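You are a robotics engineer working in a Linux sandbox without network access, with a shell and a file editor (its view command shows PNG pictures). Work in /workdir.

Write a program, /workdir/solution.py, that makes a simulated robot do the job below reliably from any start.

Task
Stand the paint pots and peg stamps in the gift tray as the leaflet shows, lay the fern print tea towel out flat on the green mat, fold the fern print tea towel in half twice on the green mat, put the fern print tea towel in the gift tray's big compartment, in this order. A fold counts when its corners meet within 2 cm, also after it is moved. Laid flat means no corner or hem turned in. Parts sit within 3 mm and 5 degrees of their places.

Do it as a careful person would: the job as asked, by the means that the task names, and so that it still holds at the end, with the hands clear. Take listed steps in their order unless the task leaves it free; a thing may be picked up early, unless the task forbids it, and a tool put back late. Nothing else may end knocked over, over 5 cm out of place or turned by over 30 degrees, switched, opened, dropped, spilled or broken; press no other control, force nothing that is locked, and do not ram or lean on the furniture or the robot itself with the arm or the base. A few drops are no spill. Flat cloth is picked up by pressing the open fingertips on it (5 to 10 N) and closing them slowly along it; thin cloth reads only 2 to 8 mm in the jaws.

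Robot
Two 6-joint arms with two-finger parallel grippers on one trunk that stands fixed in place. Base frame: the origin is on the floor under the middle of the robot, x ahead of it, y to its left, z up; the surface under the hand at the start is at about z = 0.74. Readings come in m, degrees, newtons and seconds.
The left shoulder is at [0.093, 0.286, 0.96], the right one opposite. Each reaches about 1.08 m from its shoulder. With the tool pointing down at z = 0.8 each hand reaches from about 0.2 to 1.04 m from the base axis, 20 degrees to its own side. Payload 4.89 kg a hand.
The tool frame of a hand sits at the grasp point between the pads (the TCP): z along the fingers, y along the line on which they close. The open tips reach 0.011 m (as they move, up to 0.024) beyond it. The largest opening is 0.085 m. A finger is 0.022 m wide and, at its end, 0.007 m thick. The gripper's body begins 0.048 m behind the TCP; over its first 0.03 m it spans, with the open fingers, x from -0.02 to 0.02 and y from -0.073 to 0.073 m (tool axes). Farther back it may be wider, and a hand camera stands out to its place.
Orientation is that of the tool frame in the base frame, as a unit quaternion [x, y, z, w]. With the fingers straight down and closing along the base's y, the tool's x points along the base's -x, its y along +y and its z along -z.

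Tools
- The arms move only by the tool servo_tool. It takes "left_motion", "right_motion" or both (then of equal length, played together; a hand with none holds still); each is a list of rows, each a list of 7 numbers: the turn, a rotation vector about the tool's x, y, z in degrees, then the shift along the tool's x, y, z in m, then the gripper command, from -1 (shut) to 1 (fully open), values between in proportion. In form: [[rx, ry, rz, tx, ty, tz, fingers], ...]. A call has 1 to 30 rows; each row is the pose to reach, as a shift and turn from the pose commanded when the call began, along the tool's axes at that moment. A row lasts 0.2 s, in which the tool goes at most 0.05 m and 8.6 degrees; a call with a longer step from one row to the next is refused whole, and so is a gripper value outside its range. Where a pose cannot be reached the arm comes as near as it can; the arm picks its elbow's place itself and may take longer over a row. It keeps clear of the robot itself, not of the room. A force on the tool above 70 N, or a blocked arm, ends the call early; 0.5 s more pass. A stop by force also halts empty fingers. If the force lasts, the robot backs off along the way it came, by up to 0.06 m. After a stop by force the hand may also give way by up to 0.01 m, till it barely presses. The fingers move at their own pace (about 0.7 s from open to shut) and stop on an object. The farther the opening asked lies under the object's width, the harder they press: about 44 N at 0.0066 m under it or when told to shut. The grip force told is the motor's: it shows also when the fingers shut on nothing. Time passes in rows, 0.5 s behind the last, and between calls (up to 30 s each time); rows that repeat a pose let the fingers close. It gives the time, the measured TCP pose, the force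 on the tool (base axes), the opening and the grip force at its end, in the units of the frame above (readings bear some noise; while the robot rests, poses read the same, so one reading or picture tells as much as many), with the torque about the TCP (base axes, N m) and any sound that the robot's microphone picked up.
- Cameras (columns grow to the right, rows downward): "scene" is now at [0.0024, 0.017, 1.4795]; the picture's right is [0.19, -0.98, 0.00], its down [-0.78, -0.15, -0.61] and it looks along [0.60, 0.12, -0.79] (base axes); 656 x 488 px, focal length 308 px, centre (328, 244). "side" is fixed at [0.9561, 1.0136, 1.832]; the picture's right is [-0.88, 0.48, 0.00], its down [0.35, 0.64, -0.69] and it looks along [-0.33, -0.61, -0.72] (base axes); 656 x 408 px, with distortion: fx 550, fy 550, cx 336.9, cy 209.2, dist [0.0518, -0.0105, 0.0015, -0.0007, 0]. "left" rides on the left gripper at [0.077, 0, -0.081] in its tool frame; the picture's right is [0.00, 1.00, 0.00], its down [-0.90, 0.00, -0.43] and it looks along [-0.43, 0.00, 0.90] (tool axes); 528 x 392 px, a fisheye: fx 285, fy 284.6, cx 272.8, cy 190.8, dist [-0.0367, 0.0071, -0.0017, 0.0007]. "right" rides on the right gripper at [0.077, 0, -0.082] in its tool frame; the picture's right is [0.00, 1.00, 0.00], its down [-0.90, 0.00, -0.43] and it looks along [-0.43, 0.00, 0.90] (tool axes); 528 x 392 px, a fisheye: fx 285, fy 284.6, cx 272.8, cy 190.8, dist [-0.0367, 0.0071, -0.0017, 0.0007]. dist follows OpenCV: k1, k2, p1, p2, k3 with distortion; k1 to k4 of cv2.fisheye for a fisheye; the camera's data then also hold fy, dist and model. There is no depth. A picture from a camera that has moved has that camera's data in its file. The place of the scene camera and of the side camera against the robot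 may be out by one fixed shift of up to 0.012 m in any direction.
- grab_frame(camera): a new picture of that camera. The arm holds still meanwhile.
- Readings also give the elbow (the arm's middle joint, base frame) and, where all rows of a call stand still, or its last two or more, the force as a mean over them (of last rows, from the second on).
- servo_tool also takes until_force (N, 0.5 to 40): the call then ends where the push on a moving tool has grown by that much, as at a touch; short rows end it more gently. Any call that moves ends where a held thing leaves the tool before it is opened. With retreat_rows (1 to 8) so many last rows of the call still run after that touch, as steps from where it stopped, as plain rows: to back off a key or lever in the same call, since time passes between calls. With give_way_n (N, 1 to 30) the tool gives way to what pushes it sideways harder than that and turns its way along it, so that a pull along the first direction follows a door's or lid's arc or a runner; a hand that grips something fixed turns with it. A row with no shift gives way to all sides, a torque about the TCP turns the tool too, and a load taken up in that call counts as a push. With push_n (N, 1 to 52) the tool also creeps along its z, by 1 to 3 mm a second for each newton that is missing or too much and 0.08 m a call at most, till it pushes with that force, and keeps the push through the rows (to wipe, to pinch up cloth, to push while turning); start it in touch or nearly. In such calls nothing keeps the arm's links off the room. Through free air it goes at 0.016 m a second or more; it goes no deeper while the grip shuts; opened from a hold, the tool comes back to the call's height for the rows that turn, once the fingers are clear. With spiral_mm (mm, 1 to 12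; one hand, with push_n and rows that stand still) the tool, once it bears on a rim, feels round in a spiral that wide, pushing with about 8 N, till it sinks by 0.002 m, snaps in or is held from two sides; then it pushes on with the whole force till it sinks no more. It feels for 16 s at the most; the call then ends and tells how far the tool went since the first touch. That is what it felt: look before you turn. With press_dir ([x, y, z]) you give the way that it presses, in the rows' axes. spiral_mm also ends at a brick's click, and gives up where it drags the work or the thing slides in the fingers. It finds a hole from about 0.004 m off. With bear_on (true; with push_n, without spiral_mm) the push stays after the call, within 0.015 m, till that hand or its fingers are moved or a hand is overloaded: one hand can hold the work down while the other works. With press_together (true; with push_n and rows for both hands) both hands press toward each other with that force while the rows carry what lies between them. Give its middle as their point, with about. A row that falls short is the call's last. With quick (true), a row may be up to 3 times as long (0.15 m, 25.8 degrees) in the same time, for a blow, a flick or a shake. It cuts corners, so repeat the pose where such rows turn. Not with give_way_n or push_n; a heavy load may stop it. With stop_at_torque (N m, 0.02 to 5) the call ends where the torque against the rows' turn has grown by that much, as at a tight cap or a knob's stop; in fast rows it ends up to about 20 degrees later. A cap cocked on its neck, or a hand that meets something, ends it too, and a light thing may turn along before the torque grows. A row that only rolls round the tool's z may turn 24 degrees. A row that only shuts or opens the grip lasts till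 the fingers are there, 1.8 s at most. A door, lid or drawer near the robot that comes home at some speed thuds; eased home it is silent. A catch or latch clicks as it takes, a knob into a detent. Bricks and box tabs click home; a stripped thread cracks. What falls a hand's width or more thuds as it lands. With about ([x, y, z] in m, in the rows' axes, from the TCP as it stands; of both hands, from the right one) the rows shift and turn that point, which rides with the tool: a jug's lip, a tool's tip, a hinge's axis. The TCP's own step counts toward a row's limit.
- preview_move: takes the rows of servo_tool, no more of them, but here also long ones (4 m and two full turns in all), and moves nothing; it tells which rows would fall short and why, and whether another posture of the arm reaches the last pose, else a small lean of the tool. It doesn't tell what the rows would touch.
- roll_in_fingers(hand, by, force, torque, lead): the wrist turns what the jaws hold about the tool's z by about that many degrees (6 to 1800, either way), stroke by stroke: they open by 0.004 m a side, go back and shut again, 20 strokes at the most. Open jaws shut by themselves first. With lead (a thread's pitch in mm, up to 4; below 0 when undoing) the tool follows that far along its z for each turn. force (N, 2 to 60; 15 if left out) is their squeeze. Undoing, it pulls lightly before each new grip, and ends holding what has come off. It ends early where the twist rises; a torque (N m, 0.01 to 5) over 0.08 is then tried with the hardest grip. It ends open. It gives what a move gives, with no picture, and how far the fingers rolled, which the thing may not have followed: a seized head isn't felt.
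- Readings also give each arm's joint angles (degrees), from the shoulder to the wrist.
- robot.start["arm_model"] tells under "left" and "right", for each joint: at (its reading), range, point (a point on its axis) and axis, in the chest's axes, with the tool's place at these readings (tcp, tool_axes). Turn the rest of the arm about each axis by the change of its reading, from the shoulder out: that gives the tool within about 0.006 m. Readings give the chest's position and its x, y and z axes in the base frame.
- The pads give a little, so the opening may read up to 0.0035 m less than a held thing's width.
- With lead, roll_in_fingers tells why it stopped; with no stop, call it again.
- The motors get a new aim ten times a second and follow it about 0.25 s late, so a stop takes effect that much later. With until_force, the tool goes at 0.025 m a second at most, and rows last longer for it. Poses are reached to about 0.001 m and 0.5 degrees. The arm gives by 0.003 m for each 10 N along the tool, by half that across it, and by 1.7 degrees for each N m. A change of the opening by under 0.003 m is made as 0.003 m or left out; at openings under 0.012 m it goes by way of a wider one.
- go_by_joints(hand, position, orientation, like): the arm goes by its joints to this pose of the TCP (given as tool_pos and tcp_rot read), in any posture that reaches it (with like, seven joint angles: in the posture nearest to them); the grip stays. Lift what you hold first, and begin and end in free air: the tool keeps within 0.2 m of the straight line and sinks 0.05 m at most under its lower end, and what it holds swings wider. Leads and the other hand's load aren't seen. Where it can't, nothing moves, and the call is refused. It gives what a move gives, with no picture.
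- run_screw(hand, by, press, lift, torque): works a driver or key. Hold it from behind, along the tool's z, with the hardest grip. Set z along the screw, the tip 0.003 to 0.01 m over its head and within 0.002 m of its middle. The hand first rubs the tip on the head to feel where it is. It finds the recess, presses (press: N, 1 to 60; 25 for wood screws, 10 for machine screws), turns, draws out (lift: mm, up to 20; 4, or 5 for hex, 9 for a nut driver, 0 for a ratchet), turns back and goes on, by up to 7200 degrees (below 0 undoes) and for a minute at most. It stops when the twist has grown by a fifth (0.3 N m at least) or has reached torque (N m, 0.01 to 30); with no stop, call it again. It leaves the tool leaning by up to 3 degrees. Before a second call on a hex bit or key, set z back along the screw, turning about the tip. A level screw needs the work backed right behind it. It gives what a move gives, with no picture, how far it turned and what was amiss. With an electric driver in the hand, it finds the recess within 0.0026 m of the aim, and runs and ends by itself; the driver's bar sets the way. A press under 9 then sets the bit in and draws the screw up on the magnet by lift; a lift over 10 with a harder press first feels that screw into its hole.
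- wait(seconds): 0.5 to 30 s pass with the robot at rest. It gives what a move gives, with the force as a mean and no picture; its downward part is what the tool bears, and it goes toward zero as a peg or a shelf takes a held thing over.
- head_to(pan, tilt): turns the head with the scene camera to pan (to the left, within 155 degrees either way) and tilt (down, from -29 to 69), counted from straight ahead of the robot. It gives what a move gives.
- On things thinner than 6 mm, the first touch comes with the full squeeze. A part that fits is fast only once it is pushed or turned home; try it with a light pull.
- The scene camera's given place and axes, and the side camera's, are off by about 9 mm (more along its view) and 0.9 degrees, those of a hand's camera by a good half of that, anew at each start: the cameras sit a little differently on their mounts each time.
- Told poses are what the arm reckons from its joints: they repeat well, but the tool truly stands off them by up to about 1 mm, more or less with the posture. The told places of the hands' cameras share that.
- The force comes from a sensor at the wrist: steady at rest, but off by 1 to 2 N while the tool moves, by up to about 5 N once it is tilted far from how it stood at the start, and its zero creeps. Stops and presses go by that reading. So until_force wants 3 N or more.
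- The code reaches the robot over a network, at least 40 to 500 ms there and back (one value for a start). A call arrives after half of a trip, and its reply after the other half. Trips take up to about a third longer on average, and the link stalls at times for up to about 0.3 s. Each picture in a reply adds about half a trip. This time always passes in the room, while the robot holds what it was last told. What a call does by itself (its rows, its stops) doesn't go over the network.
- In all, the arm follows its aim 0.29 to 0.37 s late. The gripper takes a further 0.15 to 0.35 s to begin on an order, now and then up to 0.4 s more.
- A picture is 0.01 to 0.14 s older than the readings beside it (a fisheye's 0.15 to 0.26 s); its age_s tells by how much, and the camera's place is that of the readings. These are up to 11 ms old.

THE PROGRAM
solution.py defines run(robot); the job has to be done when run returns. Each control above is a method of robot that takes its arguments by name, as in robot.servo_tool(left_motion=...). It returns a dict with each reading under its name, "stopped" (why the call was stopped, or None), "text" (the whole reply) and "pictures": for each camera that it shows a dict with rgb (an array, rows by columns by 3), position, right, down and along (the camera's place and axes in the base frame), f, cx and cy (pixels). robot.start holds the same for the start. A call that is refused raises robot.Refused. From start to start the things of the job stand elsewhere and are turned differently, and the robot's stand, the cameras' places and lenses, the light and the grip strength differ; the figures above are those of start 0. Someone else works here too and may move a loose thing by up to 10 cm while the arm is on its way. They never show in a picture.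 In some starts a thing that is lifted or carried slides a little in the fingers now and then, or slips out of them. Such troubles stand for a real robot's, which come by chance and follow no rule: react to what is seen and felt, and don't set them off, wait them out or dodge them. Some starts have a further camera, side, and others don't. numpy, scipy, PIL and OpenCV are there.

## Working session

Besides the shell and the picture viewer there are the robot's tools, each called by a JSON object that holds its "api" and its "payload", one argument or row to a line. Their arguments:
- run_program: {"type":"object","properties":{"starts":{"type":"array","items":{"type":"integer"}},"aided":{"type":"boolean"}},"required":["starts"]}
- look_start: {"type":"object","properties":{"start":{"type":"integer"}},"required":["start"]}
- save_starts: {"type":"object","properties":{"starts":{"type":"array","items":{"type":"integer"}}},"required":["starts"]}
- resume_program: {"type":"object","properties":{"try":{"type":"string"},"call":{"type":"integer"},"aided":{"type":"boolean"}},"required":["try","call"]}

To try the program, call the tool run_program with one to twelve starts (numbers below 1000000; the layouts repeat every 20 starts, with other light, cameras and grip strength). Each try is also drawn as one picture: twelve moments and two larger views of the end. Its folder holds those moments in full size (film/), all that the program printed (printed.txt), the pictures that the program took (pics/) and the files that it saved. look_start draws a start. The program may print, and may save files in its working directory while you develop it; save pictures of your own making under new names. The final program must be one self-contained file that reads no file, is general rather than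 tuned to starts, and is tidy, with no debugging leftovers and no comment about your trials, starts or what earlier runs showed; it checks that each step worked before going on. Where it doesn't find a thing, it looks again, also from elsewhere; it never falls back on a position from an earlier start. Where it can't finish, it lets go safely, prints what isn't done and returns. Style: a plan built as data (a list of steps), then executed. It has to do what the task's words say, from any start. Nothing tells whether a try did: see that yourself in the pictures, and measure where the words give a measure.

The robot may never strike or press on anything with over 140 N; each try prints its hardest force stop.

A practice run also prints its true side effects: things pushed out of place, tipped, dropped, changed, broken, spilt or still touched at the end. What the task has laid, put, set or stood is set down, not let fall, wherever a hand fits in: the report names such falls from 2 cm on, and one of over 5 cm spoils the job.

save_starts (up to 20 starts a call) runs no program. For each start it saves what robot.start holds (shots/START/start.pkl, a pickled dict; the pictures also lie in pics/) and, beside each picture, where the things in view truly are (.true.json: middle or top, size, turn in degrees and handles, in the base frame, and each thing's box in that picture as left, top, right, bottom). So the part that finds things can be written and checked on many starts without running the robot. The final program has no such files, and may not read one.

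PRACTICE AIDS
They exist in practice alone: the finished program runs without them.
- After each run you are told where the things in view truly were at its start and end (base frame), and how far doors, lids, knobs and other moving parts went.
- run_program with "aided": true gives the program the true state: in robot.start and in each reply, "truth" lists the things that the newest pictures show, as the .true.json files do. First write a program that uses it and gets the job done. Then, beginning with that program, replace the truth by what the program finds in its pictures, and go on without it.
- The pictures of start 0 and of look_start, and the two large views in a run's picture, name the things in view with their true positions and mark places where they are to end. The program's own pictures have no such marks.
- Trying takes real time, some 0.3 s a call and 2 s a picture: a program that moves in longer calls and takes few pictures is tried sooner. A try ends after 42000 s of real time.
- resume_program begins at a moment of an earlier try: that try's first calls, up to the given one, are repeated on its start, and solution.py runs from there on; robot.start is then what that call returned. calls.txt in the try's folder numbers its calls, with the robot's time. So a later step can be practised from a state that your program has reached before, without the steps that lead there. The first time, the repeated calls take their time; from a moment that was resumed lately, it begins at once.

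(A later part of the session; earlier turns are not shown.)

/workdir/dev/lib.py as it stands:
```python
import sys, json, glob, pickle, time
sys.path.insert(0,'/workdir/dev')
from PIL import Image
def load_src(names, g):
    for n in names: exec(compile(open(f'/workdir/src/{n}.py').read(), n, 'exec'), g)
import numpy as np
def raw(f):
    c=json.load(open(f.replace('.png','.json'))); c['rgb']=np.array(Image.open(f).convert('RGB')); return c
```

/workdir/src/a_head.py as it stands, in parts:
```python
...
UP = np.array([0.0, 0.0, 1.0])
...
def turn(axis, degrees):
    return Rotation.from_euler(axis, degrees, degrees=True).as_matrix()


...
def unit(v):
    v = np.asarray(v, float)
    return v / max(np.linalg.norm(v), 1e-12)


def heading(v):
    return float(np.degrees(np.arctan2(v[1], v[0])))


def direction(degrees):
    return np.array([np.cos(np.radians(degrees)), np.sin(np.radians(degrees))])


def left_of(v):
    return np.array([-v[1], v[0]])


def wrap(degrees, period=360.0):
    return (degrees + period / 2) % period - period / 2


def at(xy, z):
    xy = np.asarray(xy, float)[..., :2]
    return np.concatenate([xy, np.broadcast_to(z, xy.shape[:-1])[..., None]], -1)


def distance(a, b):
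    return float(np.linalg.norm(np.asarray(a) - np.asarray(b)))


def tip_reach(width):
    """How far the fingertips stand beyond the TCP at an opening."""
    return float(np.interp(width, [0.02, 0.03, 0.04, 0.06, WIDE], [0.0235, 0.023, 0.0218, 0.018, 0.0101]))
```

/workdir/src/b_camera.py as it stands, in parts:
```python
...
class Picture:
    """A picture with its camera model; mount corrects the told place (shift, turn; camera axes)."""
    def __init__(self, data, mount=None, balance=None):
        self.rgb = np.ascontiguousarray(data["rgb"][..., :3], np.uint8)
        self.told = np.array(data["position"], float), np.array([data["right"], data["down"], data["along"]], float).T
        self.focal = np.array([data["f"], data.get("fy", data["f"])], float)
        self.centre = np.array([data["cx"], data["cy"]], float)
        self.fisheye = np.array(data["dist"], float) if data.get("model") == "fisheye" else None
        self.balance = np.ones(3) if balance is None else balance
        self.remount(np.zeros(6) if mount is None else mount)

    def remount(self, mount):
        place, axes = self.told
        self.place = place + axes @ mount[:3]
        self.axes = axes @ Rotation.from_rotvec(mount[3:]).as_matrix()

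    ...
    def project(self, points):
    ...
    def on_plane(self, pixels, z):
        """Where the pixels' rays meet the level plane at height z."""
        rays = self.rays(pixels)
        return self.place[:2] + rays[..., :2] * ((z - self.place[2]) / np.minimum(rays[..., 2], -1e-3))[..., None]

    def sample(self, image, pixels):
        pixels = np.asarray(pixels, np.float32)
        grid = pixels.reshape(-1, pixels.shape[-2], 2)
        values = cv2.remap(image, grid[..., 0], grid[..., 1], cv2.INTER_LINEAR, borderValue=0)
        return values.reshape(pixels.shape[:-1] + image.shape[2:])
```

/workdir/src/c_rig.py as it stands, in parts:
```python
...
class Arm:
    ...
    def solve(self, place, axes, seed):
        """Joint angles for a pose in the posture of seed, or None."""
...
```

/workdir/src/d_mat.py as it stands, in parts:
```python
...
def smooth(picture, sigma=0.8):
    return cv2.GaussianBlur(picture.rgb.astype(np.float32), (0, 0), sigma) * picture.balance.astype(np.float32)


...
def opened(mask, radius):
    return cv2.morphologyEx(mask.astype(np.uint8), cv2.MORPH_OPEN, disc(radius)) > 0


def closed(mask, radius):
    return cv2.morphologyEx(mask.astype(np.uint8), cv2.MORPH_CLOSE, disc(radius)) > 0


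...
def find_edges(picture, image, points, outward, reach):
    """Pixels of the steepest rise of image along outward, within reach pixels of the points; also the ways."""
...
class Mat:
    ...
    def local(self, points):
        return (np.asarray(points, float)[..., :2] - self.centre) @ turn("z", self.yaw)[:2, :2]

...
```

View /workdir/dev/m.png

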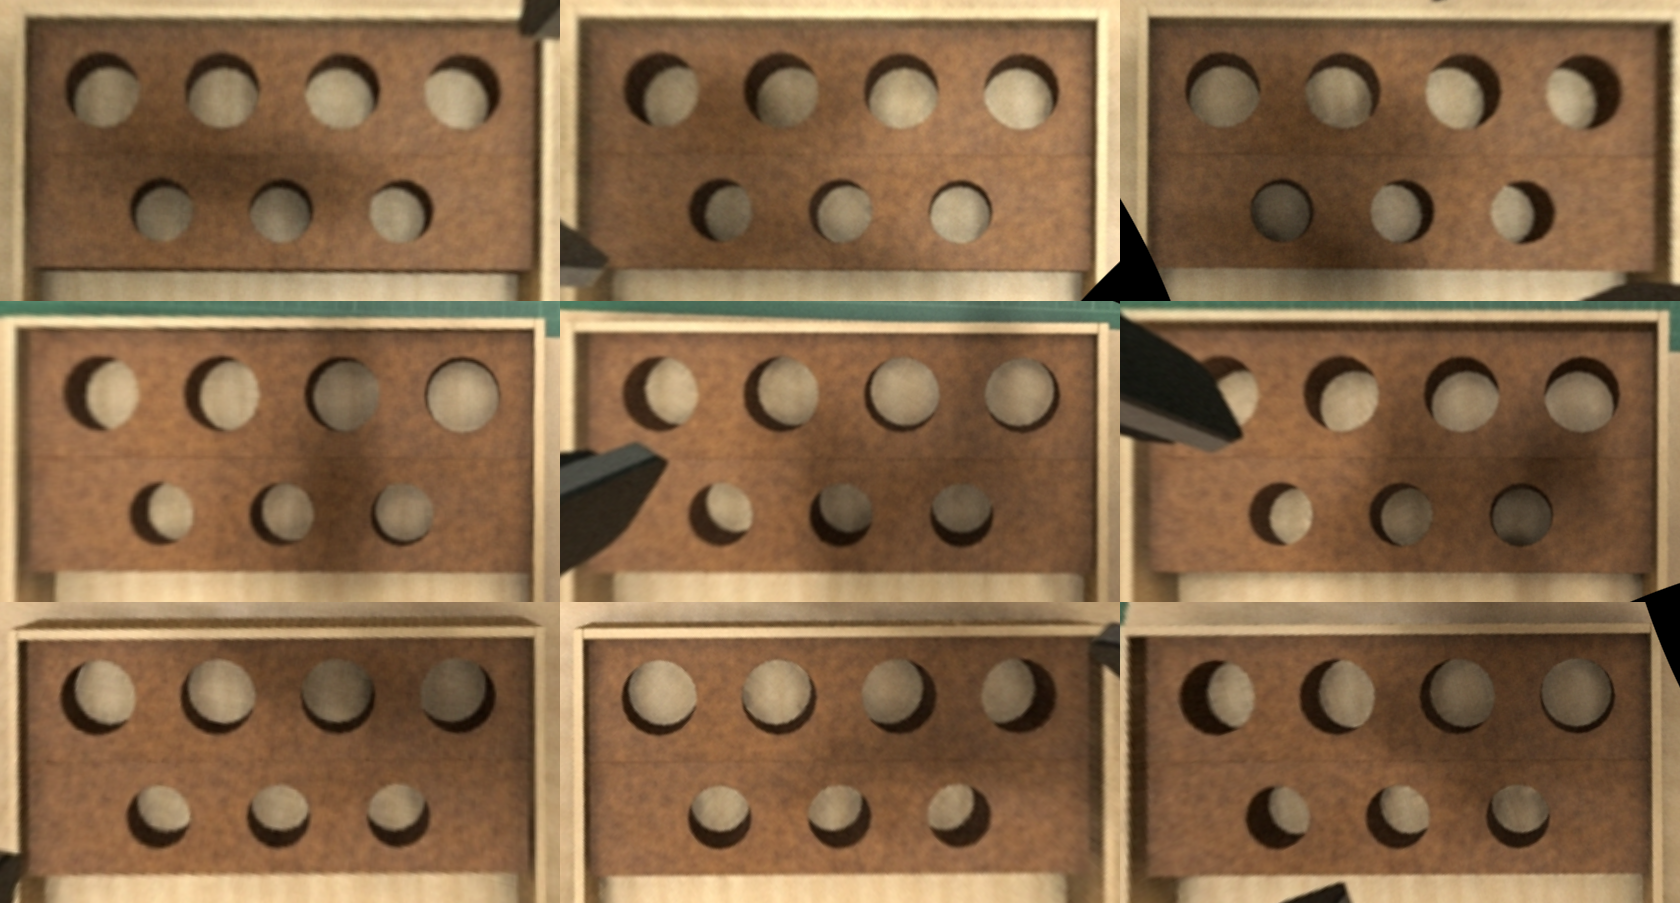

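```bash
cd /workdir; cat > dev/t_hole2.py <<'E'
from lib import *
load_src(['a_head','b_camera','d_mat'],globals())
np.set_printoptions(precision=2,suppress=True,linewidth=200)
cal=pickle.load(open('/workdir/dev/cal.pkl','rb'))
H=np.array([[-.09,.123],[-.03,.123],[.03,.123],[.09,.123],[-.06,.063],[0,.063],[.06,.063]])
for s in (1,8,11,13,17,19):
    d=f'/workdir/runs/012_start{s}/'; T=json.load(open(d+'truth.json')); mo,bal,_=cal[s]
    tr=T['gift tray']; c=np.array(tr['centre'][:2]); big=np.array(T["gift tray's big compartment"]['top'][:2])
    v=direction(tr['yaw']+90); v=v*np.sign(v@(c-big)); u=-left_of(v)
    ps=[Picture(raw(d+f'holes{k}_left.png'),mo['left'],bal['left']) for k in range(3)]
    x=np.r_[(c+H[:,:1]*u+H[:,1:]*v).ravel(),0.759,0.745,0.0187,0.0157,0.0187,0.0157]
    ang=np.arange(0,360,6); D=np.array([direction(a) for a in ang])
    for reach in (4,2,2):
        F=[]
        for p in ps:
            im=smooth(p,0.6); B=np.log(im[...,1]+8)
            for h in range(7):
                ce=x[2*h:2*h+2]; r=x[16+(h>3)]; zt,zf=x[14:16]
                top=at(ce+r*D,zt); gap=np.linalg.norm(p.on_plane(p.project(top),zf)-ce,axis=1)-r
                B=np.ascontiguousarray(im[...,1])
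                near=gap<-0.002; far=gap>0.003
                if near.any():
                    px,w,rise=find_edges(p,-B,top[near],at(D[near],0),reach); F.append((p,h,px[rise>8],14,16))
                if far.any():
                    px,w,rise=find_edges(p,B,top[far],at(D[far],0),reach); F.append((p,h,px[rise>8],14,16))
                    px,w,rise=find_edges(p,-B,at(ce+r*D,zf)[far],at(D[far],0),reach); F.append((p,h,px[rise>8],15,18))
        f=lambda x: np.concatenate([np.linalg.norm(p.on_plane(px,x[zi])-x[2*h:2*h+2],axis=1)-x[ri+(h>3)] for p,h,px,zi,ri in F])*1000
        fit=least_squares(f,x,loss='soft_l1',f_scale=0.2,x_scale=0.001); x=fit.x
    C=x[:14].reshape(7,2); u2=unit(C[3]-C[0]+C[6]-C[4]); v2=left_of(u2)
    L=np.c_[(C-C[:4].mean(0))@u2,(C-C[:4].mean(0))@v2]*1000
    print(s,'z',x[14:16]*1000,'dia',x[16:]*2000,'res',np.median(abs(fit.fun)).round(2),'row',((C[:4].mean(0)-c)@v2*1000).round(1),'\n  ',L[:,0],L[:,1])
E
python dev/t_hole2.py
```

```text
1 z [760.49 747.13] dia [36.94 31.18 36.48 31.03] res 0.15 row 124.2 
   [-89.57 -29.88  29.8   89.64 -59.7   -0.08  59.71] [ -0.05   0.02   0.01   0.02 -59.74 -59.77 -59.81]
8 z [759.76 746.24] dia [37.07 31.24 36.65 30.62] res 0.19 row 124.1 
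   [-89.92 -29.96  29.98  89.9  -59.89   0.03  59.95] [  0.03  -0.04   0.01  -0.   -59.89 -59.88 -59.86]
11 z [759.9 746.7] dia [37.17 31.33 36.49 30.99] res 0.19 row 124.1 
   [-90.28 -30.05  30.11  90.22 -60.12   0.11  60.08] [  0.03   0.06  -0.    -0.09 -60.28 -60.16 -60.16]
13 z [759.49 746.02] dia [37.22 31.32 36.82 30.89] res 0.15 row 123.5 
   [-90.16 -30.03  30.    90.19 -59.93  -0.    60.22] [ -0.03   0.02   0.01  -0.   -60.07 -60.05 -60.1 ]
17 z [760.08 746.55] dia [37.05 31.2  36.57 30.53] res 0.13 row 123.2 
   [-89.49 -29.83  29.82  89.51 -59.76  -0.05  59.56] [  0.02  -0.03   0.02  -0.01 -59.72 -59.71 -59.69]
19 z [759.43 746.75] dia [37.18 31.24 36.41 30.26] res 0.21 row 124.1 
   [-90.11 -30.09  29.98  90.21 -60.1   -0.    60.15] [ -0.01  -0.05   0.01   0.05 -60.13 -60.16 -60.2 ]
```

```bash
cd /workdir; cat > dev/t_pot.py <<'E'
from lib import *
load_src(['a_head','b_camera','d_mat'],globals())
cal=pickle.load(open('/workdir/dev/cal.pkl','rb'))
ims=[]
for s in (1,8,11,13,17,19):
    d=f'/workdir/runs/012_start{s}/'; T=json.load(open(d+'truth.json')); mo,bal,_=cal[s]
    for n,t in T.items():
        if ('pot' in n and t['tilt']>45) or (s==1 and ('stamp' in n or 'pot' in n)):
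            p=Picture(raw(d+f'part_{n.split()[0]}_right.png'),mo['right'],bal['right'])
            c=p.project(np.array(t['centre'])); 
            a,b=np.meshgrid(np.arange(-55,55,1/3),np.arange(-55,55,1/3))
            im=cv2.remap(p.rgb,(a+c[0]).astype(np.float32),(b+c[1]).astype(np.float32),cv2.INTER_CUBIC)
            im=np.clip(im*(220/np.percentile(im,99)),0,255).astype(np.uint8)
            cv2.putText(im,f"{s} yaw {t['yaw']} tilt {t['tilt']}",(3,15),0,0.5,(255,255,255)); ims.append(im)
while len(ims)%5: ims.append(ims[0]*0)
Image.fromarray(np.vstack([np.hstack(ims[i:i+5]) for i in range(0,len(ims),5)])).save('/workdir/dev/m.png')
E
python dev/t_pot.py
```

```text
(no output)
```

View /workdir/dev/m.png

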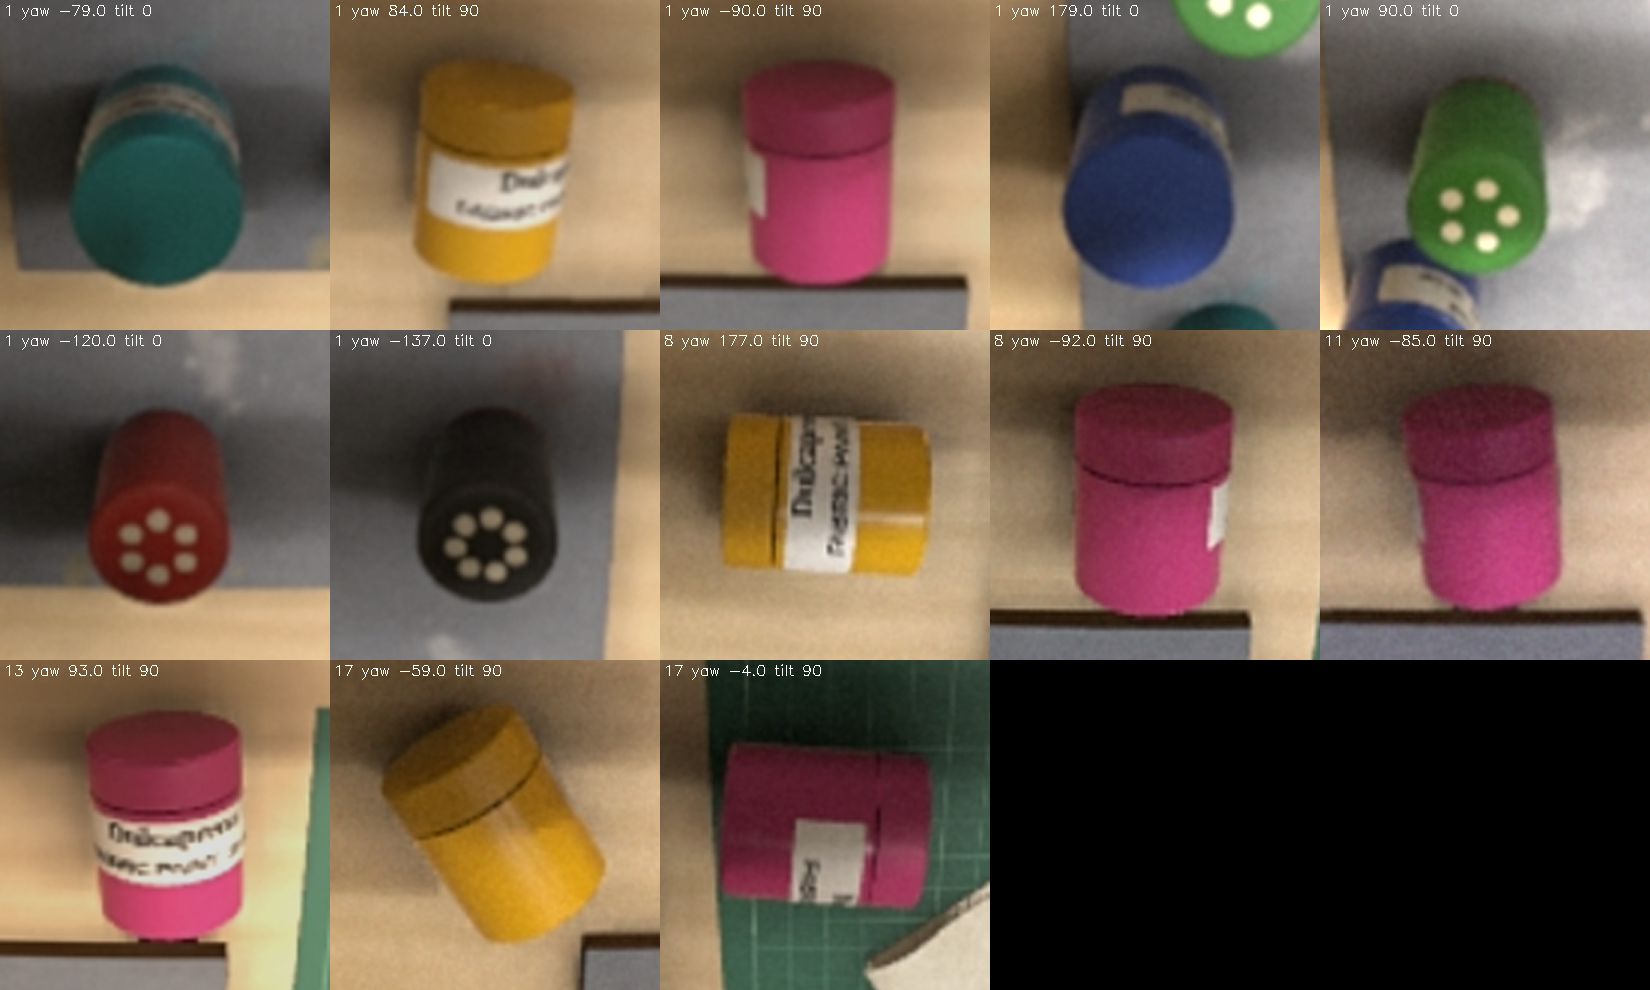

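```bash
cd /workdir; cat > dev/t_col.py <<'E'
from lib import *
load_src(['a_head','b_camera','d_mat'],globals())
np.set_printoptions(precision=2,suppress=True,linewidth=200)
cal=pickle.load(open('/workdir/dev/cal.pkl','rb'))
S={}
for s in (1,8,11,13,17,19):
    d=f'/workdir/runs/012_start{s}/'; T=json.load(open(d+'truth.json')); mo,bal,_=cal[s]
    for n,t in T.items():
        if not('pot' in n or 'stamp' in n): continue
        c=n.split()[0]
        for f in (f'part_{c}_right','over_right'):
            p=Picture(raw(d+f+'.png'),mo['right'],bal['right']); hsv=cv2.cvtColor(smooth(p)/255,cv2.COLOR_RGB2HSV)
            r=t['size'][0]/2; D=np.array([direction(a) for a in range(0,360,10)])
            if t['tilt']<45: P=at(np.array(t['centre'][:2])+D*r*0.8,t['foot_top_z'][1])
            else: P=at(np.array(t['centre'][:2])+D*0.015,0.768)
            v=p.sample(hsv,p.project(P)); 
            if t['tilt']>45: v=v[v[:,1]>np.median(v[:,1])]
            S.setdefault(c,[]).append(v)
    p=Picture(raw(d+'over_right.png'),mo['right'],bal['right']); hsv=cv2.cvtColor(smooth(p)/255,cv2.COLOR_RGB2HSV)
    b=np.array(T['small parts board']['centre'][:2]); m=np.array(T['green mat']['top'][:2]); L=np.linspace(-1,1,40)[:,None]
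    S.setdefault('board',[]).append(p.sample(hsv,p.project(at(b+[-0.12,0]+L*[0,0.07],0.749))))
    S.setdefault('wood',[]).append(p.sample(hsv,p.project(at(b+[-0.05,-0.13]+L*[0.1,0],0.74))))
    S.setdefault('mat',[]).append(p.sample(hsv,p.project(at(m+[-0.17,-0.12]+L*[0,0.1],0.74))))
    p=Picture(raw(d+'holes0_left.png'),mo['left'],bal['left']); hsv=cv2.cvtColor(smooth(p)/255,cv2.COLOR_RGB2HSV)
    tr=T['gift tray']; c=np.array(tr['centre'][:2]); big=np.array(T["gift tray's big compartment"]['top'][:2]); v=unit(c-big); u=left_of(v)
    S.setdefault('insert',[]).append(p.sample(hsv,p.project(at(c+v*0.093+L*u*0.11,0.76))))
    S.setdefault('trayfl',[]).append(p.sample(hsv,p.project(at(c+v*0.0+L*u*0.1,0.746))))
for k,v in S.items():
    v=np.concatenate(v); v[:,0]=np.where(v[:,0]>320,v[:,0]-360,v[:,0]) if k!='pink' else v[:,0]
    q=np.percentile(v,[3,50,97],axis=0); print(f'{k:7s} H',q[:,0].round(),'S',q[:,1],'V',q[:,2])
E
python dev/t_col.py
```

```text
teal    H [166. 176. 180.] S [0.43 0.55 0.62] V [0.2  0.36 0.76]
yellow  H [37. 40. 47.] S [0.52 0.79 0.89] V [0.35 0.7  0.98]
pink    H [335. 341. 347.] S [0.48 0.64 0.69] V [0.34 0.73 0.91]
blue    H [224. 227. 235.] S [0.36 0.54 0.59] V [0.18 0.41 0.64]
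green   H [ 97. 103. 107.] S [0.41 0.52 0.64] V [0.19 0.31 0.48]
red     H [ 3.  5. 10.] S [0.54 0.7  0.82] V [0.26 0.41 0.84]
black   H [22. 37. 64.] S [0.06 0.16 0.39] V [0.07 0.16 0.39]
board   H [  8.  38. 122.] S [0.01 0.03 0.71] V [0.32 0.43 0.81]
wood    H [31. 35. 39.] S [0.37 0.42 0.5 ] V [0.45 0.56 0.77]
mat     H [136. 141. 143.] S [0.24 0.29 0.32] V [0.45 0.54 0.7 ]
insert  H [26. 28. 29.] S [0.5  0.53 0.6 ] V [0.34 0.52 0.64]
trayfl  H [37. 39. 67.] S [0.23 0.33 0.38] V [0.75 0.92 1.03]
```

```bash
cd /workdir; python - <<'E'
p='/workdir/src/b_camera.py'; s=open(p).read()
s=s.replace('''    def remount(self, mount):''','''    def hide_gripper(self, tcp, axes, width):
        """Marks the pixels that the camera's own gripper covers."""
        gap, tip = width / 2, tip_reach(width)
        blocks = [[(0.03, -0.05, -0.046), (0.03, 0.05, -0.046), (-0.03, -0.08, -0.03), (-0.03, 0.08, -0.03)]]
        for side in (-1, 1):
            pad = [(x, side * y, z) for x in (-0.012, 0.012) for y, z in
                   ((gap - 0.001, tip + 0.001), (gap + 0.009, tip + 0.001), (gap - 0.001, tip - 0.04), (gap + 0.017, tip - 0.04))]
            link = [(x, side * y, z) for x in (-0.02, 0.022) for y, z in
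                    ((gap + 0.002, tip - 0.04), (gap + 0.03, tip - 0.036), (0.01, -0.075), (0.078, -0.075))]
            blocks += [pad, link]
        hidden = np.zeros(self.clear.shape, np.uint8)
        for block in blocks:
            cv2.fillConvexPoly(hidden, cv2.convexHull(self.project(tcp + np.array(block) @ axes.T).astype(np.int32)), 1)
        rows, columns = np.indices(hidden.shape)
        self.clear = (cv2.dilate(hidden, np.ones((5, 5))) == 0) & (np.hypot(columns - self.centre[0], rows - self.centre[1]) < 270)

    def remount(self, mount):''')
s=s.replace("        self.balance = np","        self.clear = np.ones(self.rgb.shape[:2], bool)\n        self.balance = np")
open(p,'w').write(s)
E
cat >> dev/lib.py <<'E'
def getpic(g,f,mount=None,bal=None):
    d=raw(f); p=g['Picture'](d,mount if mount is not None else (np.array(d['mount']) if 'mount' in d else None),bal if bal is not None else (np.array(d['balance']) if 'balance' in d else None))
    if 'tcp' in d: p.hide_gripper(np.array(d['tcp']),np.array(d['tcp_axes']),d['width'])
    return p
E
cat > dev/t_mask.py <<'E'
from lib import *
load_src(['a_head','b_camera','d_mat'],globals())
cal=pickle.load(open('/workdir/dev/cal.pkl','rb')); ims=[]
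for s,f in ((1,'holes0_left'),(8,'cal4_left'),(13,'part_red_right')):
    mo,bal,_=cal[s]; h=f.split('_')[-1]
    p=getpic(globals(),f'/workdir/runs/012_start{s}/{f}.png',mo[h],bal[h]); im=p.rgb.copy(); im[~p.clear,0]=160; ims.append(im)
Image.fromarray(np.hstack(ims)).save('/workdir/dev/m.png')
E
python dev/t_mask.py
```

```text
(no output)
```

View /workdir/dev/m.png

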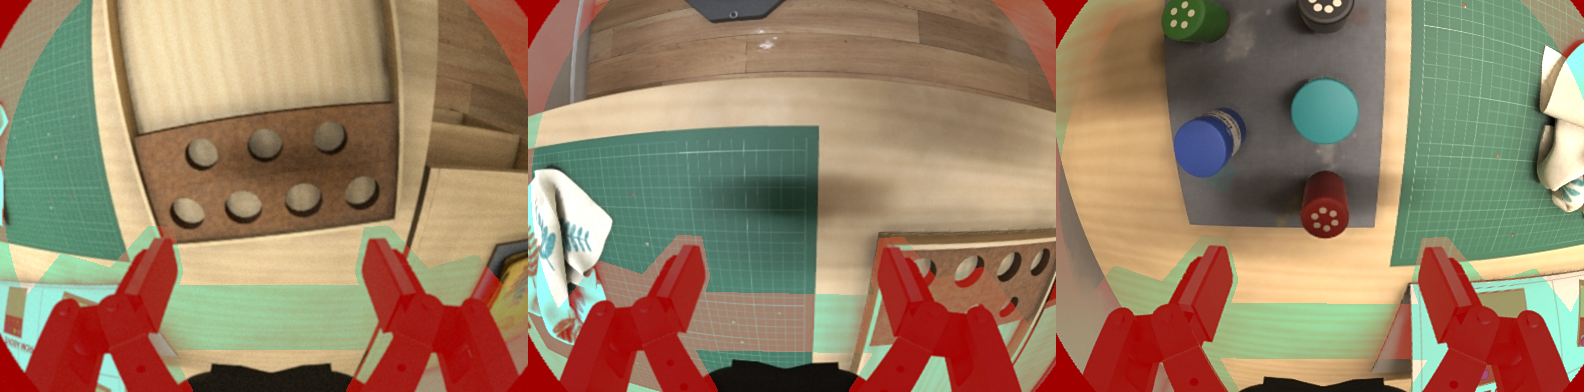

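```bash
cd /workdir; python - <<'E'
p='/workdir/src/b_camera.py'; s=open(p).read()
s=s.replace("blocks = [[(0.03, -0.05, -0.046), (0.03, 0.05, -0.046), (-0.03, -0.08, -0.03), (-0.03, 0.08, -0.03)]]","blocks = [[(0.021, y, z) for y in (-0.035, 0.035) for z in (-0.047, -0.075)]]")
s=s.replace("""for x in (-0.02, 0.022) for y, z in
                    ((gap + 0.002, tip - 0.04), (gap + 0.03, tip - 0.036), (0.01, -0.075), (0.078, -0.075))]""","""for x in (-0.018, 0.018) for y, z in
                    ((gap + 0.002, tip - 0.04), (gap + 0.028, tip - 0.04), (0.008, -0.075), (0.07, -0.075))]""")
s=s.replace("< 270)","< 295)")
open(p,'w').write(s)
E
cat > src/e_parts.py <<'E'
# ---------------------------------------------------------------- finding the pots and stamps

POT = (0.018, 0.045)  # radius and height
STAMP = (0.015, 0.044)
BOARD = 0.009  # thickness of the board that the parts stand on
SEAM = 0.0115  # from a pot's middle to the seam of its lid

# size, hue, hue range and least saturation; black has no hue
PARTS = {
    "teal pot": (POT, 175, 14, 0.38), "yellow pot": (POT, 43, 9, 0.6), "pink pot": (POT, 339, 13, 0.4),
    "blue pot": (POT, 229, 18, 0.3), "green stamp": (STAMP, 103, 18, 0.33), "red stamp": (STAMP, 5, 9, 0.52),
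    "black stamp": (STAMP, None, None, None)}
RING = np.array([direction(a) for a in range(0, 360, 10)])


class Part:
    """A pot or stamp as a cylinder; axis points from its foot to its top."""

    def __init__(self, name, centre, axis=UP):
        self.name, self.centre, self.axis = name, np.array(centre, float), unit(axis)
        self.radius, self.height = PARTS[name][0]
        self.lying = abs(self.axis[2]) < 0.5
        self.rise = self.radius if self.lying else self.height / 2

    def shifted(self, change):
        """The part after a shift (x, y, z) and a turn on the table (radians)."""
        return Part(self.name, self.centre + change[:3], turn("z", np.degrees(change[3])) @ self.axis)

    def spokes(self):
        side = unit(np.cross(self.axis, UP if self.lying else [1.0, 0.0, 0.0]))
        return RING[:, :1] * side + RING[:, 1:] * np.cross(self.axis, side)

    def outline(self, picture):
        """The silhouette as a convex polygon of pixels."""
        rim = self.centre + self.radius * self.spokes()
        lift = self.axis * self.height / 2
        return cv2.convexHull(picture.project(np.r_[rim + lift, rim - lift]).astype(np.float32))[:, 0]

    def contour(self, picture):
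        """Points of the surface that lie on the silhouette, with their outward normals."""
        spokes, to_camera = self.spokes(), picture.place - self.centre
        facing = spokes @ to_camera > self.radius
        points, normals = [], []
        for end in (-1, 1):
            keep = facing != (end * self.axis @ to_camera > self.height / 2)
            rim = self.centre + end * self.axis * self.height / 2 + self.radius * spokes[keep]
            normal = np.cross(np.cross(self.axis, spokes[keep]), rim - picture.place)
            normal *= np.sign((normal * (rim - self.centre)).sum(1) + 1e-12)[:, None]
            points.append(rim)
            normals.append(normal / np.linalg.norm(normal, axis=1, keepdims=True))
        across = to_camera - self.axis * (self.axis @ to_camera)
        cosine = self.radius / max(np.linalg.norm(across), 1e-9)
        for side in (-1, 1) if cosine < 0.7 else ():
            spoke = cosine * unit(across) + side * np.sqrt(1 - cosine ** 2) * np.cross(self.axis, unit(across))
            points.append(self.centre + self.radius * spoke + np.linspace(-0.42, 0.42, 10)[:, None] * self.height * self.axis)
            normals.append(np.tile(spoke, (10, 1)))
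        return np.concatenate(points), np.concatenate(normals)


def colour_votes(picture, name):
    """Per pixel: 1 for the part's colour, 0 where it may be a label or is hidden, -1 for anything else."""
    hue, saturation, value = np.moveaxis(cv2.cvtColor(smooth(picture) / 255, cv2.COLOR_RGB2HSV), -1, 0)
    _, middle, spread, least = PARTS[name]
    if middle is None:
        around = cv2.morphologyEx(value, cv2.MORPH_CLOSE, np.ones((91, 91)))
        own = (value < 0.62 * around) & (value < 0.42) & (saturation * value < 0.045) & (saturation < 0.42)
    else:
        own = (np.abs(wrap(hue - middle)) < spread) & (saturation > least) & (value > 0.07)
    own &= picture.clear
    pale = (saturation < 0.36) & (np.abs(hue - 40) < 35)
    return np.where(own, 1.0, np.where(picture.clear, np.where(pale, -0.25, -1.0), 0.0)).astype(np.float32)


def cover(part, picture, votes):
    """The sum of the votes inside the part's silhouette, as a share of its area."""
    outline = part.outline(picture)
    low = np.maximum(np.floor(outline.min(0)), 0).astype(int)
    patch = votes[low[1]:max(int(outline[:, 1].max()) + 2, 0), low[0]:max(int(outline[:, 0].max()) + 2, 0)]
    if not patch.size:
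        return 0.0, 0.0
    inside = cv2.fillConvexPoly(np.zeros(patch.shape, np.uint8), np.round((outline - low) * 16).astype(np.int32), 1, shift=4)
    return float(patch[inside > 0].sum()), cv2.contourArea(outline)


def climb(part, pictures, votes):
    """The nearby pose whose silhouettes take in most of the part's colour, and that sum of votes."""
    def total(candidate):
        return sum(cover(candidate, p, v)[0] for p, v in zip(pictures, votes))

    best = total(part)
    moves = np.diag([1.0, 1.0, 0.0, 60.0])[[0, 1, 3] if part.lying else [0, 1]]
    for step in (0.006, 0.003, 0.0012):
        for _ in range(6):
            score, candidate = max(((total(c), c) for c in (part.shifted(m * step) for m in np.r_[moves, -moves])),
                                   key=lambda pair: pair[0])
            if score <= best:
                break
            best, part = score, candidate
    return part, best


def fit_edges(part, pictures, free_height=False):
    """The part fitted to the colour edges round its silhouettes, and the share of the contour that has an edge."""
    free = np.array([True, True, free_height, part.lying])
    images = [np.log(smooth(p, 0.6) + 12) for p in pictures]
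    share = 0.0
    for reach in (5, 3, 2):
        rows, gaps, count = [], [], 0
        for picture, image in zip(pictures, images):
            points, normals = part.contour(picture)
            pixels = picture.project(points)
            ways = picture.project(points + 0.0001 * normals) - pixels
            scale = np.linalg.norm(ways, axis=1) / 0.0001
            ways /= np.linalg.norm(ways, axis=1, keepdims=True)
            steps = np.arange(-reach - 1, reach + 1.01, 0.5)
            samples = pixels[:, None] + steps[:, None] * ways[:, None]
            seen = picture.sample(picture.clear.astype(np.float32), samples).min(1) > 0.99
            profiles = picture.sample(image, samples)
            slopes = np.linalg.norm(profiles[:, 4:] - profiles[:, :-4], axis=2)
            best, row = slopes.argmax(1), np.arange(len(points))
            good = seen & (best > 0) & (best < slopes.shape[1] - 1) & (slopes[row, best] > 0.1)
            near = np.abs(np.arange(slopes.shape[1]) - best[:, None]) <= 2
            weights = np.maximum(slopes - 0.6 * slopes[row, best][:, None], 0) * near + 1e-9
            gaps.append(((weights * steps[2:-2]).sum(1) / weights.sum(1))[good])
            spin = (np.cross(UP, points - part.centre) * normals).sum(1)
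            rows.append((np.c_[normals, spin] * scale[:, None])[good][:, free])
            count += seen.sum()
        rows, gaps = np.concatenate(rows), np.concatenate(gaps)
        if len(gaps) < 15:
            return part, 0.0
        rows = np.c_[rows, np.ones(len(rows))]
        weights, change = np.ones(len(gaps)), np.zeros(4)
        stiffness = np.diag(np.r_[np.array([1e3, 1e3, 1e3, 1.0])[free], 30.0 if not free_height else 1e6])
        for _ in range(8):
            solution = np.linalg.solve(rows.T * weights @ rows + stiffness, rows.T * weights @ gaps)
            weights = 1 / (1 + ((gaps - rows @ solution) / (0.2 * reach)) ** 2)
        change[free] = solution[:-1]
        part, share = part.shifted(change), float((np.abs(gaps - rows @ solution) < 0.8).sum() / count)
    return part, share


def sight_part(name, pictures, table, allowed):
    """The part's pose from pictures taken from different places, or None; allowed tells where it may be."""
    votes = [colour_votes(p, name) for p in pictures]
    radius, height = PARTS[name][0]
    seeds = []
    for picture, vote in zip(pictures, votes):
        count, _, stats, middles = cv2.connectedComponentsWithStats(closed(opened(vote > 0, 1), 4).astype(np.uint8))
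        for k in range(1, count):
            spot = picture.on_plane(middles[k], table + 0.025)
            size = stats[k, cv2.CC_STAT_AREA] / cv2.contourArea(Part(name, at(spot, table + 0.025)).outline(picture))
            if 0.15 < size < 2.5 and allowed(spot) and all(distance(spot, other) > 0.015 for other in seeds):
                seeds.append(spot)
    best, found = 0.0, None
    for spot in seeds:
        poses = [Part(name, at(spot, table + lift + height / 2)) for lift in (0.0, BOARD)]
        poses += [Part(name, at(spot, table + radius), at(direction(a), 0.0)) for a in (0, 60, 120)]
        for pose in poses:
            pose, score = climb(pose, pictures, votes)
            area = sum(cover(pose, p, p.clear.astype(np.float32))[0] for p in pictures)
            if score < 0.25 * area or area < 0.5 * cover(pose, pictures[0], votes[0])[1]:
                continue
            pose, share = fit_edges(pose, pictures)
            if share > 0.45 and share + 0.5 * score / area > best:
                best, found = share + 0.5 * score / area, pose
    return found


def top_end(part, picture):
    """The lying part with its axis toward its top (a pot's lid, a stamp's dots), and how plain that is."""
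    image = smooth(picture, 0.5)
    spokes = part.spokes()
    spokes = spokes[spokes @ unit(picture.place - part.centre) > 0.45]
    steps = np.arange(-0.018, 0.0181, 0.00025)
    points = part.centre + part.radius * spokes[:, None] + steps[:, None] * part.axis
    profile = np.median(np.log(picture.sample(image, picture.project(points)).max(-1) + 5), axis=0)
    dip = ndimage.grey_closing(profile, size=13) - profile
    ends = [dip[np.abs(steps - end * SEAM) < 0.0018].max() for end in (1, -1)]
    return Part(part.name, part.centre, part.axis * np.sign(ends[0] - ends[1] + 1e-9)), abs(ends[0] - ends[1])


E
cat > dev/t_part.py <<'E'
from lib import *
load_src(['a_head','b_camera','d_mat','e_parts'],globals())
np.set_printoptions(precision=1,suppress=True,linewidth=200)
cal=pickle.load(open('/workdir/dev/cal.pkl','rb'))
for s in (1,8,11,13,17,19):
    d=f'/workdir/runs/012_start{s}/'; T=json.load(open(d+'truth.json')); mo,bal,M=cal[s]; mat=Mat(*M)
    G=lambda f:getpic(globals(),d+f+'_right.png',mo['right'],bal['right'])
    ps=[G('over'),G('cal0')]
    for n,t in T.items():
        if not('pot' in n or 'stamp' in n): continue
        name=n.split()[0]+' '+n.split()[-1]; t0=time.time()
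        a=sight_part(name,ps,0.74,lambda q:abs(mat.local(q)[0])<0.23 and -0.6<mat.local(q)[1]<0.3)
        if a is None: print(s,name,'NONE'); continue
        dt=time.time()-t0; p=G('part_'+n.split()[0])
        b,sh=fit_edges(a,[p],True); c,sh2=fit_edges(Part(name,at(b.centre,(0.758 if b.lying else 0.749+b.height/2)),b.axis),[p])
        tc=np.array(t['centre']); 
        print(s,f'{name:12s}','L' if a.lying else 'S',t['tilt'],(a.centre-tc)*1000,(b.centre-tc)*1000,round(sh,2),(c.centre-tc)[:2]*1000,round(sh2,2),round(dt,1),*( (round(heading(top_end(c,p)[0].axis)),round(top_end(c,p)[1],2)) if c.lying else ()))
E
python dev/t_part.py
```

```text
1 teal pot NONE
1 yellow pot NONE
1 pink pot     L 90 [ 0.9 -1.7  0. ] [ 2.9 -1.7 -4.5] 0.89 [ 1.2 -1.8] 0.62 0.1 180 0.12
1 blue pot     S 0 [ 1.1 -0.9  0.5] [ 2.8 -1.1 -3.9] 0.71 [ 0.2 -1.4] 0.57 0.1
1 green stamp  S 0 [ 1.3 -1.   0. ] [ 1.9 -1.6 -2.7] 0.89 [ 0.6 -1.6] 0.75 0.1
1 red stamp    S 0 [ 1.6 -1.3  0. ] [ 4.  -1.3 -6. ] 0.82 [ 0.5 -1.4] 0.54 0.1
1 black stamp  S 0 [ 1.1 -1.4  0. ] [ 4.  -1.5 -6.8] 0.82 [ 0.2 -1.8] 0.5 0.2
8 teal pot     S 0 [ 0.2 -0.9  0.5] [ 1.3 -0.6 -3.3] 0.66 [ 0.  -0.9] 0.54 0.1
8 yellow pot   L 90 [ 1.2 -0.2  0. ] [ 2.6 -0.5 -5.2] 0.67 [-0.3 -0.2] 0.62 0.1 -92 0.29
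8 pink pot     L 90 [ 0.8 -1.   0. ] [ 1.9 -1.  -3.6] 0.84 [ 0.4 -1. ] 0.68 0.1 179 0.17
8 blue pot     S 0 [ 0.7 -0.9  0.5] [ 1.8 -0.7 -3.5] 0.71 [-0.8 -0.9] 0.48 0.1
8 green stamp  S 0 [ 0.2 -0.8  0. ] [ 1.8 -1.  -4.2] 0.89 [-0.7 -1.3] 0.61 0.1
8 red stamp    S 0 [ 0. -1.  0.] [ 2.5 -0.7 -5.4] 0.88 [-0.9 -0.8] 0.62 0.1
8 black stamp  S 0 [ 0.3 -0.7  0. ] [ 2.4 -0.6 -5.5] 0.77 [-0.9 -1.1] 0.52 0.3
11 teal pot NONE
11 yellow pot NONE
11 pink pot     L 90 [-0.3 -0.1  0. ] [ 1.6 -0.1 -5.5] 0.75 [-0.4 -0.2] 0.55 0.1 -175 0.08
11 blue pot     S 0 [ 0.1 -1.1  0.5] [ 0.3 -0.8 -1.6] 0.68 [-0.9 -0.9] 0.71 0.1
11 green stamp  S 0 [ 2.  -1.1 -9. ] [ 1.7 -0.8 -5.1] 0.79 [-0.6 -1. ] 0.62 0.1
11 red stamp    S 0 [ 4.1 -2.5 -9. ] [ 2.  -0.8 -5.8] 0.82 [-1.7 -0.7] 0.61 0.1
11 black stamp NONE
13 teal pot     S 0 [-0.2  0.3  0.5] [ 2.2  0.4 -3.2] 0.75 [0.8 0.2] 0.62 0.1
13 yellow pot   S 0 [0.2 0.6 0.5] [ 2.1  0.2 -3. ] 0.75 [-0.2 -0. ] 0.59 0.1
13 pink pot NONE
13 blue pot     S 0 [-0.2  0.5  0.5] [ 2.1  0.6 -3.7] 0.79 [-0.7  0.4] 0.57 0.1
13 green stamp  S 0 [-0.   0.7  0. ] [ 2.1  0.4 -4.4] 0.93 [-0.4  0.1] 0.66 0.1
13 red stamp    S 0 [-0.2  0.3  0. ] [ 3.3  0.4 -5.4] 0.91 [0.4 0.2] 0.62 0.1
13 black stamp NONE
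17 teal pot NONE
17 yellow pot   L 90 [-0.2  0.9  0. ] [ 2.8 -0.2 -6.9] 0.8 [-1.1 -0.4] 0.36 0.1 -151 0.18
17 pink pot     L 90 [ 0.6 -0.3  0. ] [ 0.2 -0.9  0.1] 0.78 [ 0.2 -0.8] 0.83 0.1 85 0.09
17 blue pot     S 0 [ 4.6 -1.6 -8.5] [ 2.1  0.  -4.2] 0.73 [-1.2 -0.2] 0.55 0.1
17 green stamp  S 0 [ 0.  -0.1  0. ] [ 2.3  0.2 -5.2] 0.86 [-1.3  0.1] 0.61 0.1
17 red stamp    S 0 [-0.4  0.2  0. ] [ 2.6  0.5 -5.2] 0.91 [-0.8  0.1] 0.54 0.1
17 black stamp NONE
19 teal pot     S 0 [ 1.8 -1.6 -8.5] [ 0.  -0.2 -1.7] 0.62 [-1.1 -0.4] 0.62 0.1
19 yellow pot   S 0 [-1.2  0.4  0.5] [-0.5 -0.1 -1.3] 0.59 [-1.2 -0.4] 0.64 0.1
19 pink pot     S 0 [-1.   0.5  0.5] [ 0.5  0.3 -3.3] 0.86 [-1.5  0.1] 0.68 0.1
19 blue pot     S 0 [ 3.  -1.3 -8.5] [ 1.1 -0.  -4.7] 0.66 [-2.5 -0.2] 0.54 0.1
19 green stamp  S 0 [-1.2  0.4  0. ] [ 0.5  0.2 -4.5] 0.89 [-1.7 -0.1] 0.64 0.1
19 red stamp    S 0 [-1.  -0.2  0. ] [ 1.5  0.1 -6.5] 0.82 [-1.6 -0.4] 0.57 0.1
19 black stamp NONE
```

```bash
cd /workdir; python - <<'E'
p='/workdir/src/e_parts.py'; s=open(p).read()
s=s.replace("images = [np.log(smooth(p, 0.6) + 12) for p in pictures]","images = [smooth(p, 0.6) for p in pictures]")
s=s.replace("slopes = np.linalg.norm(profiles[:, 4:] - profiles[:, :-4], axis=2)","slopes = np.linalg.norm((profiles[:, 4:] - profiles[:, :-4]) / (profiles.mean(1, keepdims=True) + 12), axis=2)")
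open(p,'w').write(s)
E
python dev/t_part.py | awk 'NR<=14 || /NONE/'
cat > dev/t_ov.py <<'E'
from lib import *
load_src(['a_head','b_camera','d_mat','e_parts'],globals())
cal=pickle.load(open('/workdir/dev/cal.pkl','rb')); ims=[]
for s,name in ((1,'teal pot'),(1,'yellow pot'),(11,'black stamp'),(13,'pink pot'),(13,'black stamp'),(17,'teal pot')):
    d=f'/workdir/runs/012_start{s}/'; T=json.load(open(d+'truth.json')); mo,bal,M=cal[s]
    for f in ('over','cal0'):
        p=getpic(globals(),d+f+'_right.png',mo['right'],bal['right']); v=colour_votes(p,name); im=p.rgb.copy(); im[v>0]=(255,0,0); im[~p.clear]//=2
        ims.append(im[40:,:400])
Image.fromarray(np.vstack([np.hstack(ims[i:i+4]) for i in range(0,len(ims),4)])).save('/workdir/dev/m.png')
E
python dev/t_ov.py
```

```text
1 teal pot NONE
1 yellow pot NONE
1 pink pot     L 90 [ 0.8 -1.5  0. ] [ 2.4 -1.5 -3.9] 0.88 [ 1.  -1.5] 0.75 0.1 -180 0.11
1 blue pot     S 0 [ 1.2 -0.9  0.5] [ 2.1 -1.1 -2.4] 0.79 [ 0.3 -1.2] 0.7 0.1
1 green stamp  S 0 [ 1.1 -0.8  0. ] [ 1.5 -1.4 -2.1] 0.91 [ 0.4 -1.4] 0.89 0.1
1 red stamp    S 0 [ 1.3 -1.1  0. ] [ 3.  -1.2 -3.8] 0.91 [ 1.  -1.2] 0.86 0.1
1 black stamp  S 0 [ 1.1 -1.2  0. ] [ 2.9 -1.4 -4.5] 0.84 [ 0.5 -1.4] 0.66 0.2
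8 teal pot     S 0 [ 0.1 -0.8  0.5] [ 0.9 -0.6 -2.5] 0.7 [-0.3 -0.8] 0.66 0.1
8 yellow pot   L 90 [ 0.8 -0.   0. ] [ 1.4 -0.4 -2.9] 0.8 [-0.  -0.4] 0.73 0.1 -93 0.28
8 pink pot     L 90 [ 0.8 -1.1  0. ] [ 1.8 -1.  -3.7] 0.89 [ 0.4 -1.1] 0.66 0.1 178 0.18
8 blue pot     S 0 [ 0.4 -0.8  0.5] [ 1.4 -0.7 -2.6] 0.79 [-0.6 -0.7] 0.68 0.1
8 green stamp  S 0 [ 0.2 -0.6  0. ] [ 1.2 -0.9 -3.1] 0.88 [-0.6 -1.1] 0.82 0.1
8 red stamp    S 0 [ 0.1 -0.9  0. ] [ 1.8 -0.6 -3.8] 0.91 [-0.6 -0.7] 0.75 0.1
8 black stamp  S 0 [ 0.2 -0.8  0. ] [ 1.6 -0.7 -4.1] 0.8 [-0.7 -0.9] 0.7 0.3
11 teal pot NONE
11 yellow pot NONE
11 black stamp NONE
13 pink pot NONE
13 black stamp NONE
17 teal pot NONE
17 black stamp NONE
19 black stamp NONE
```

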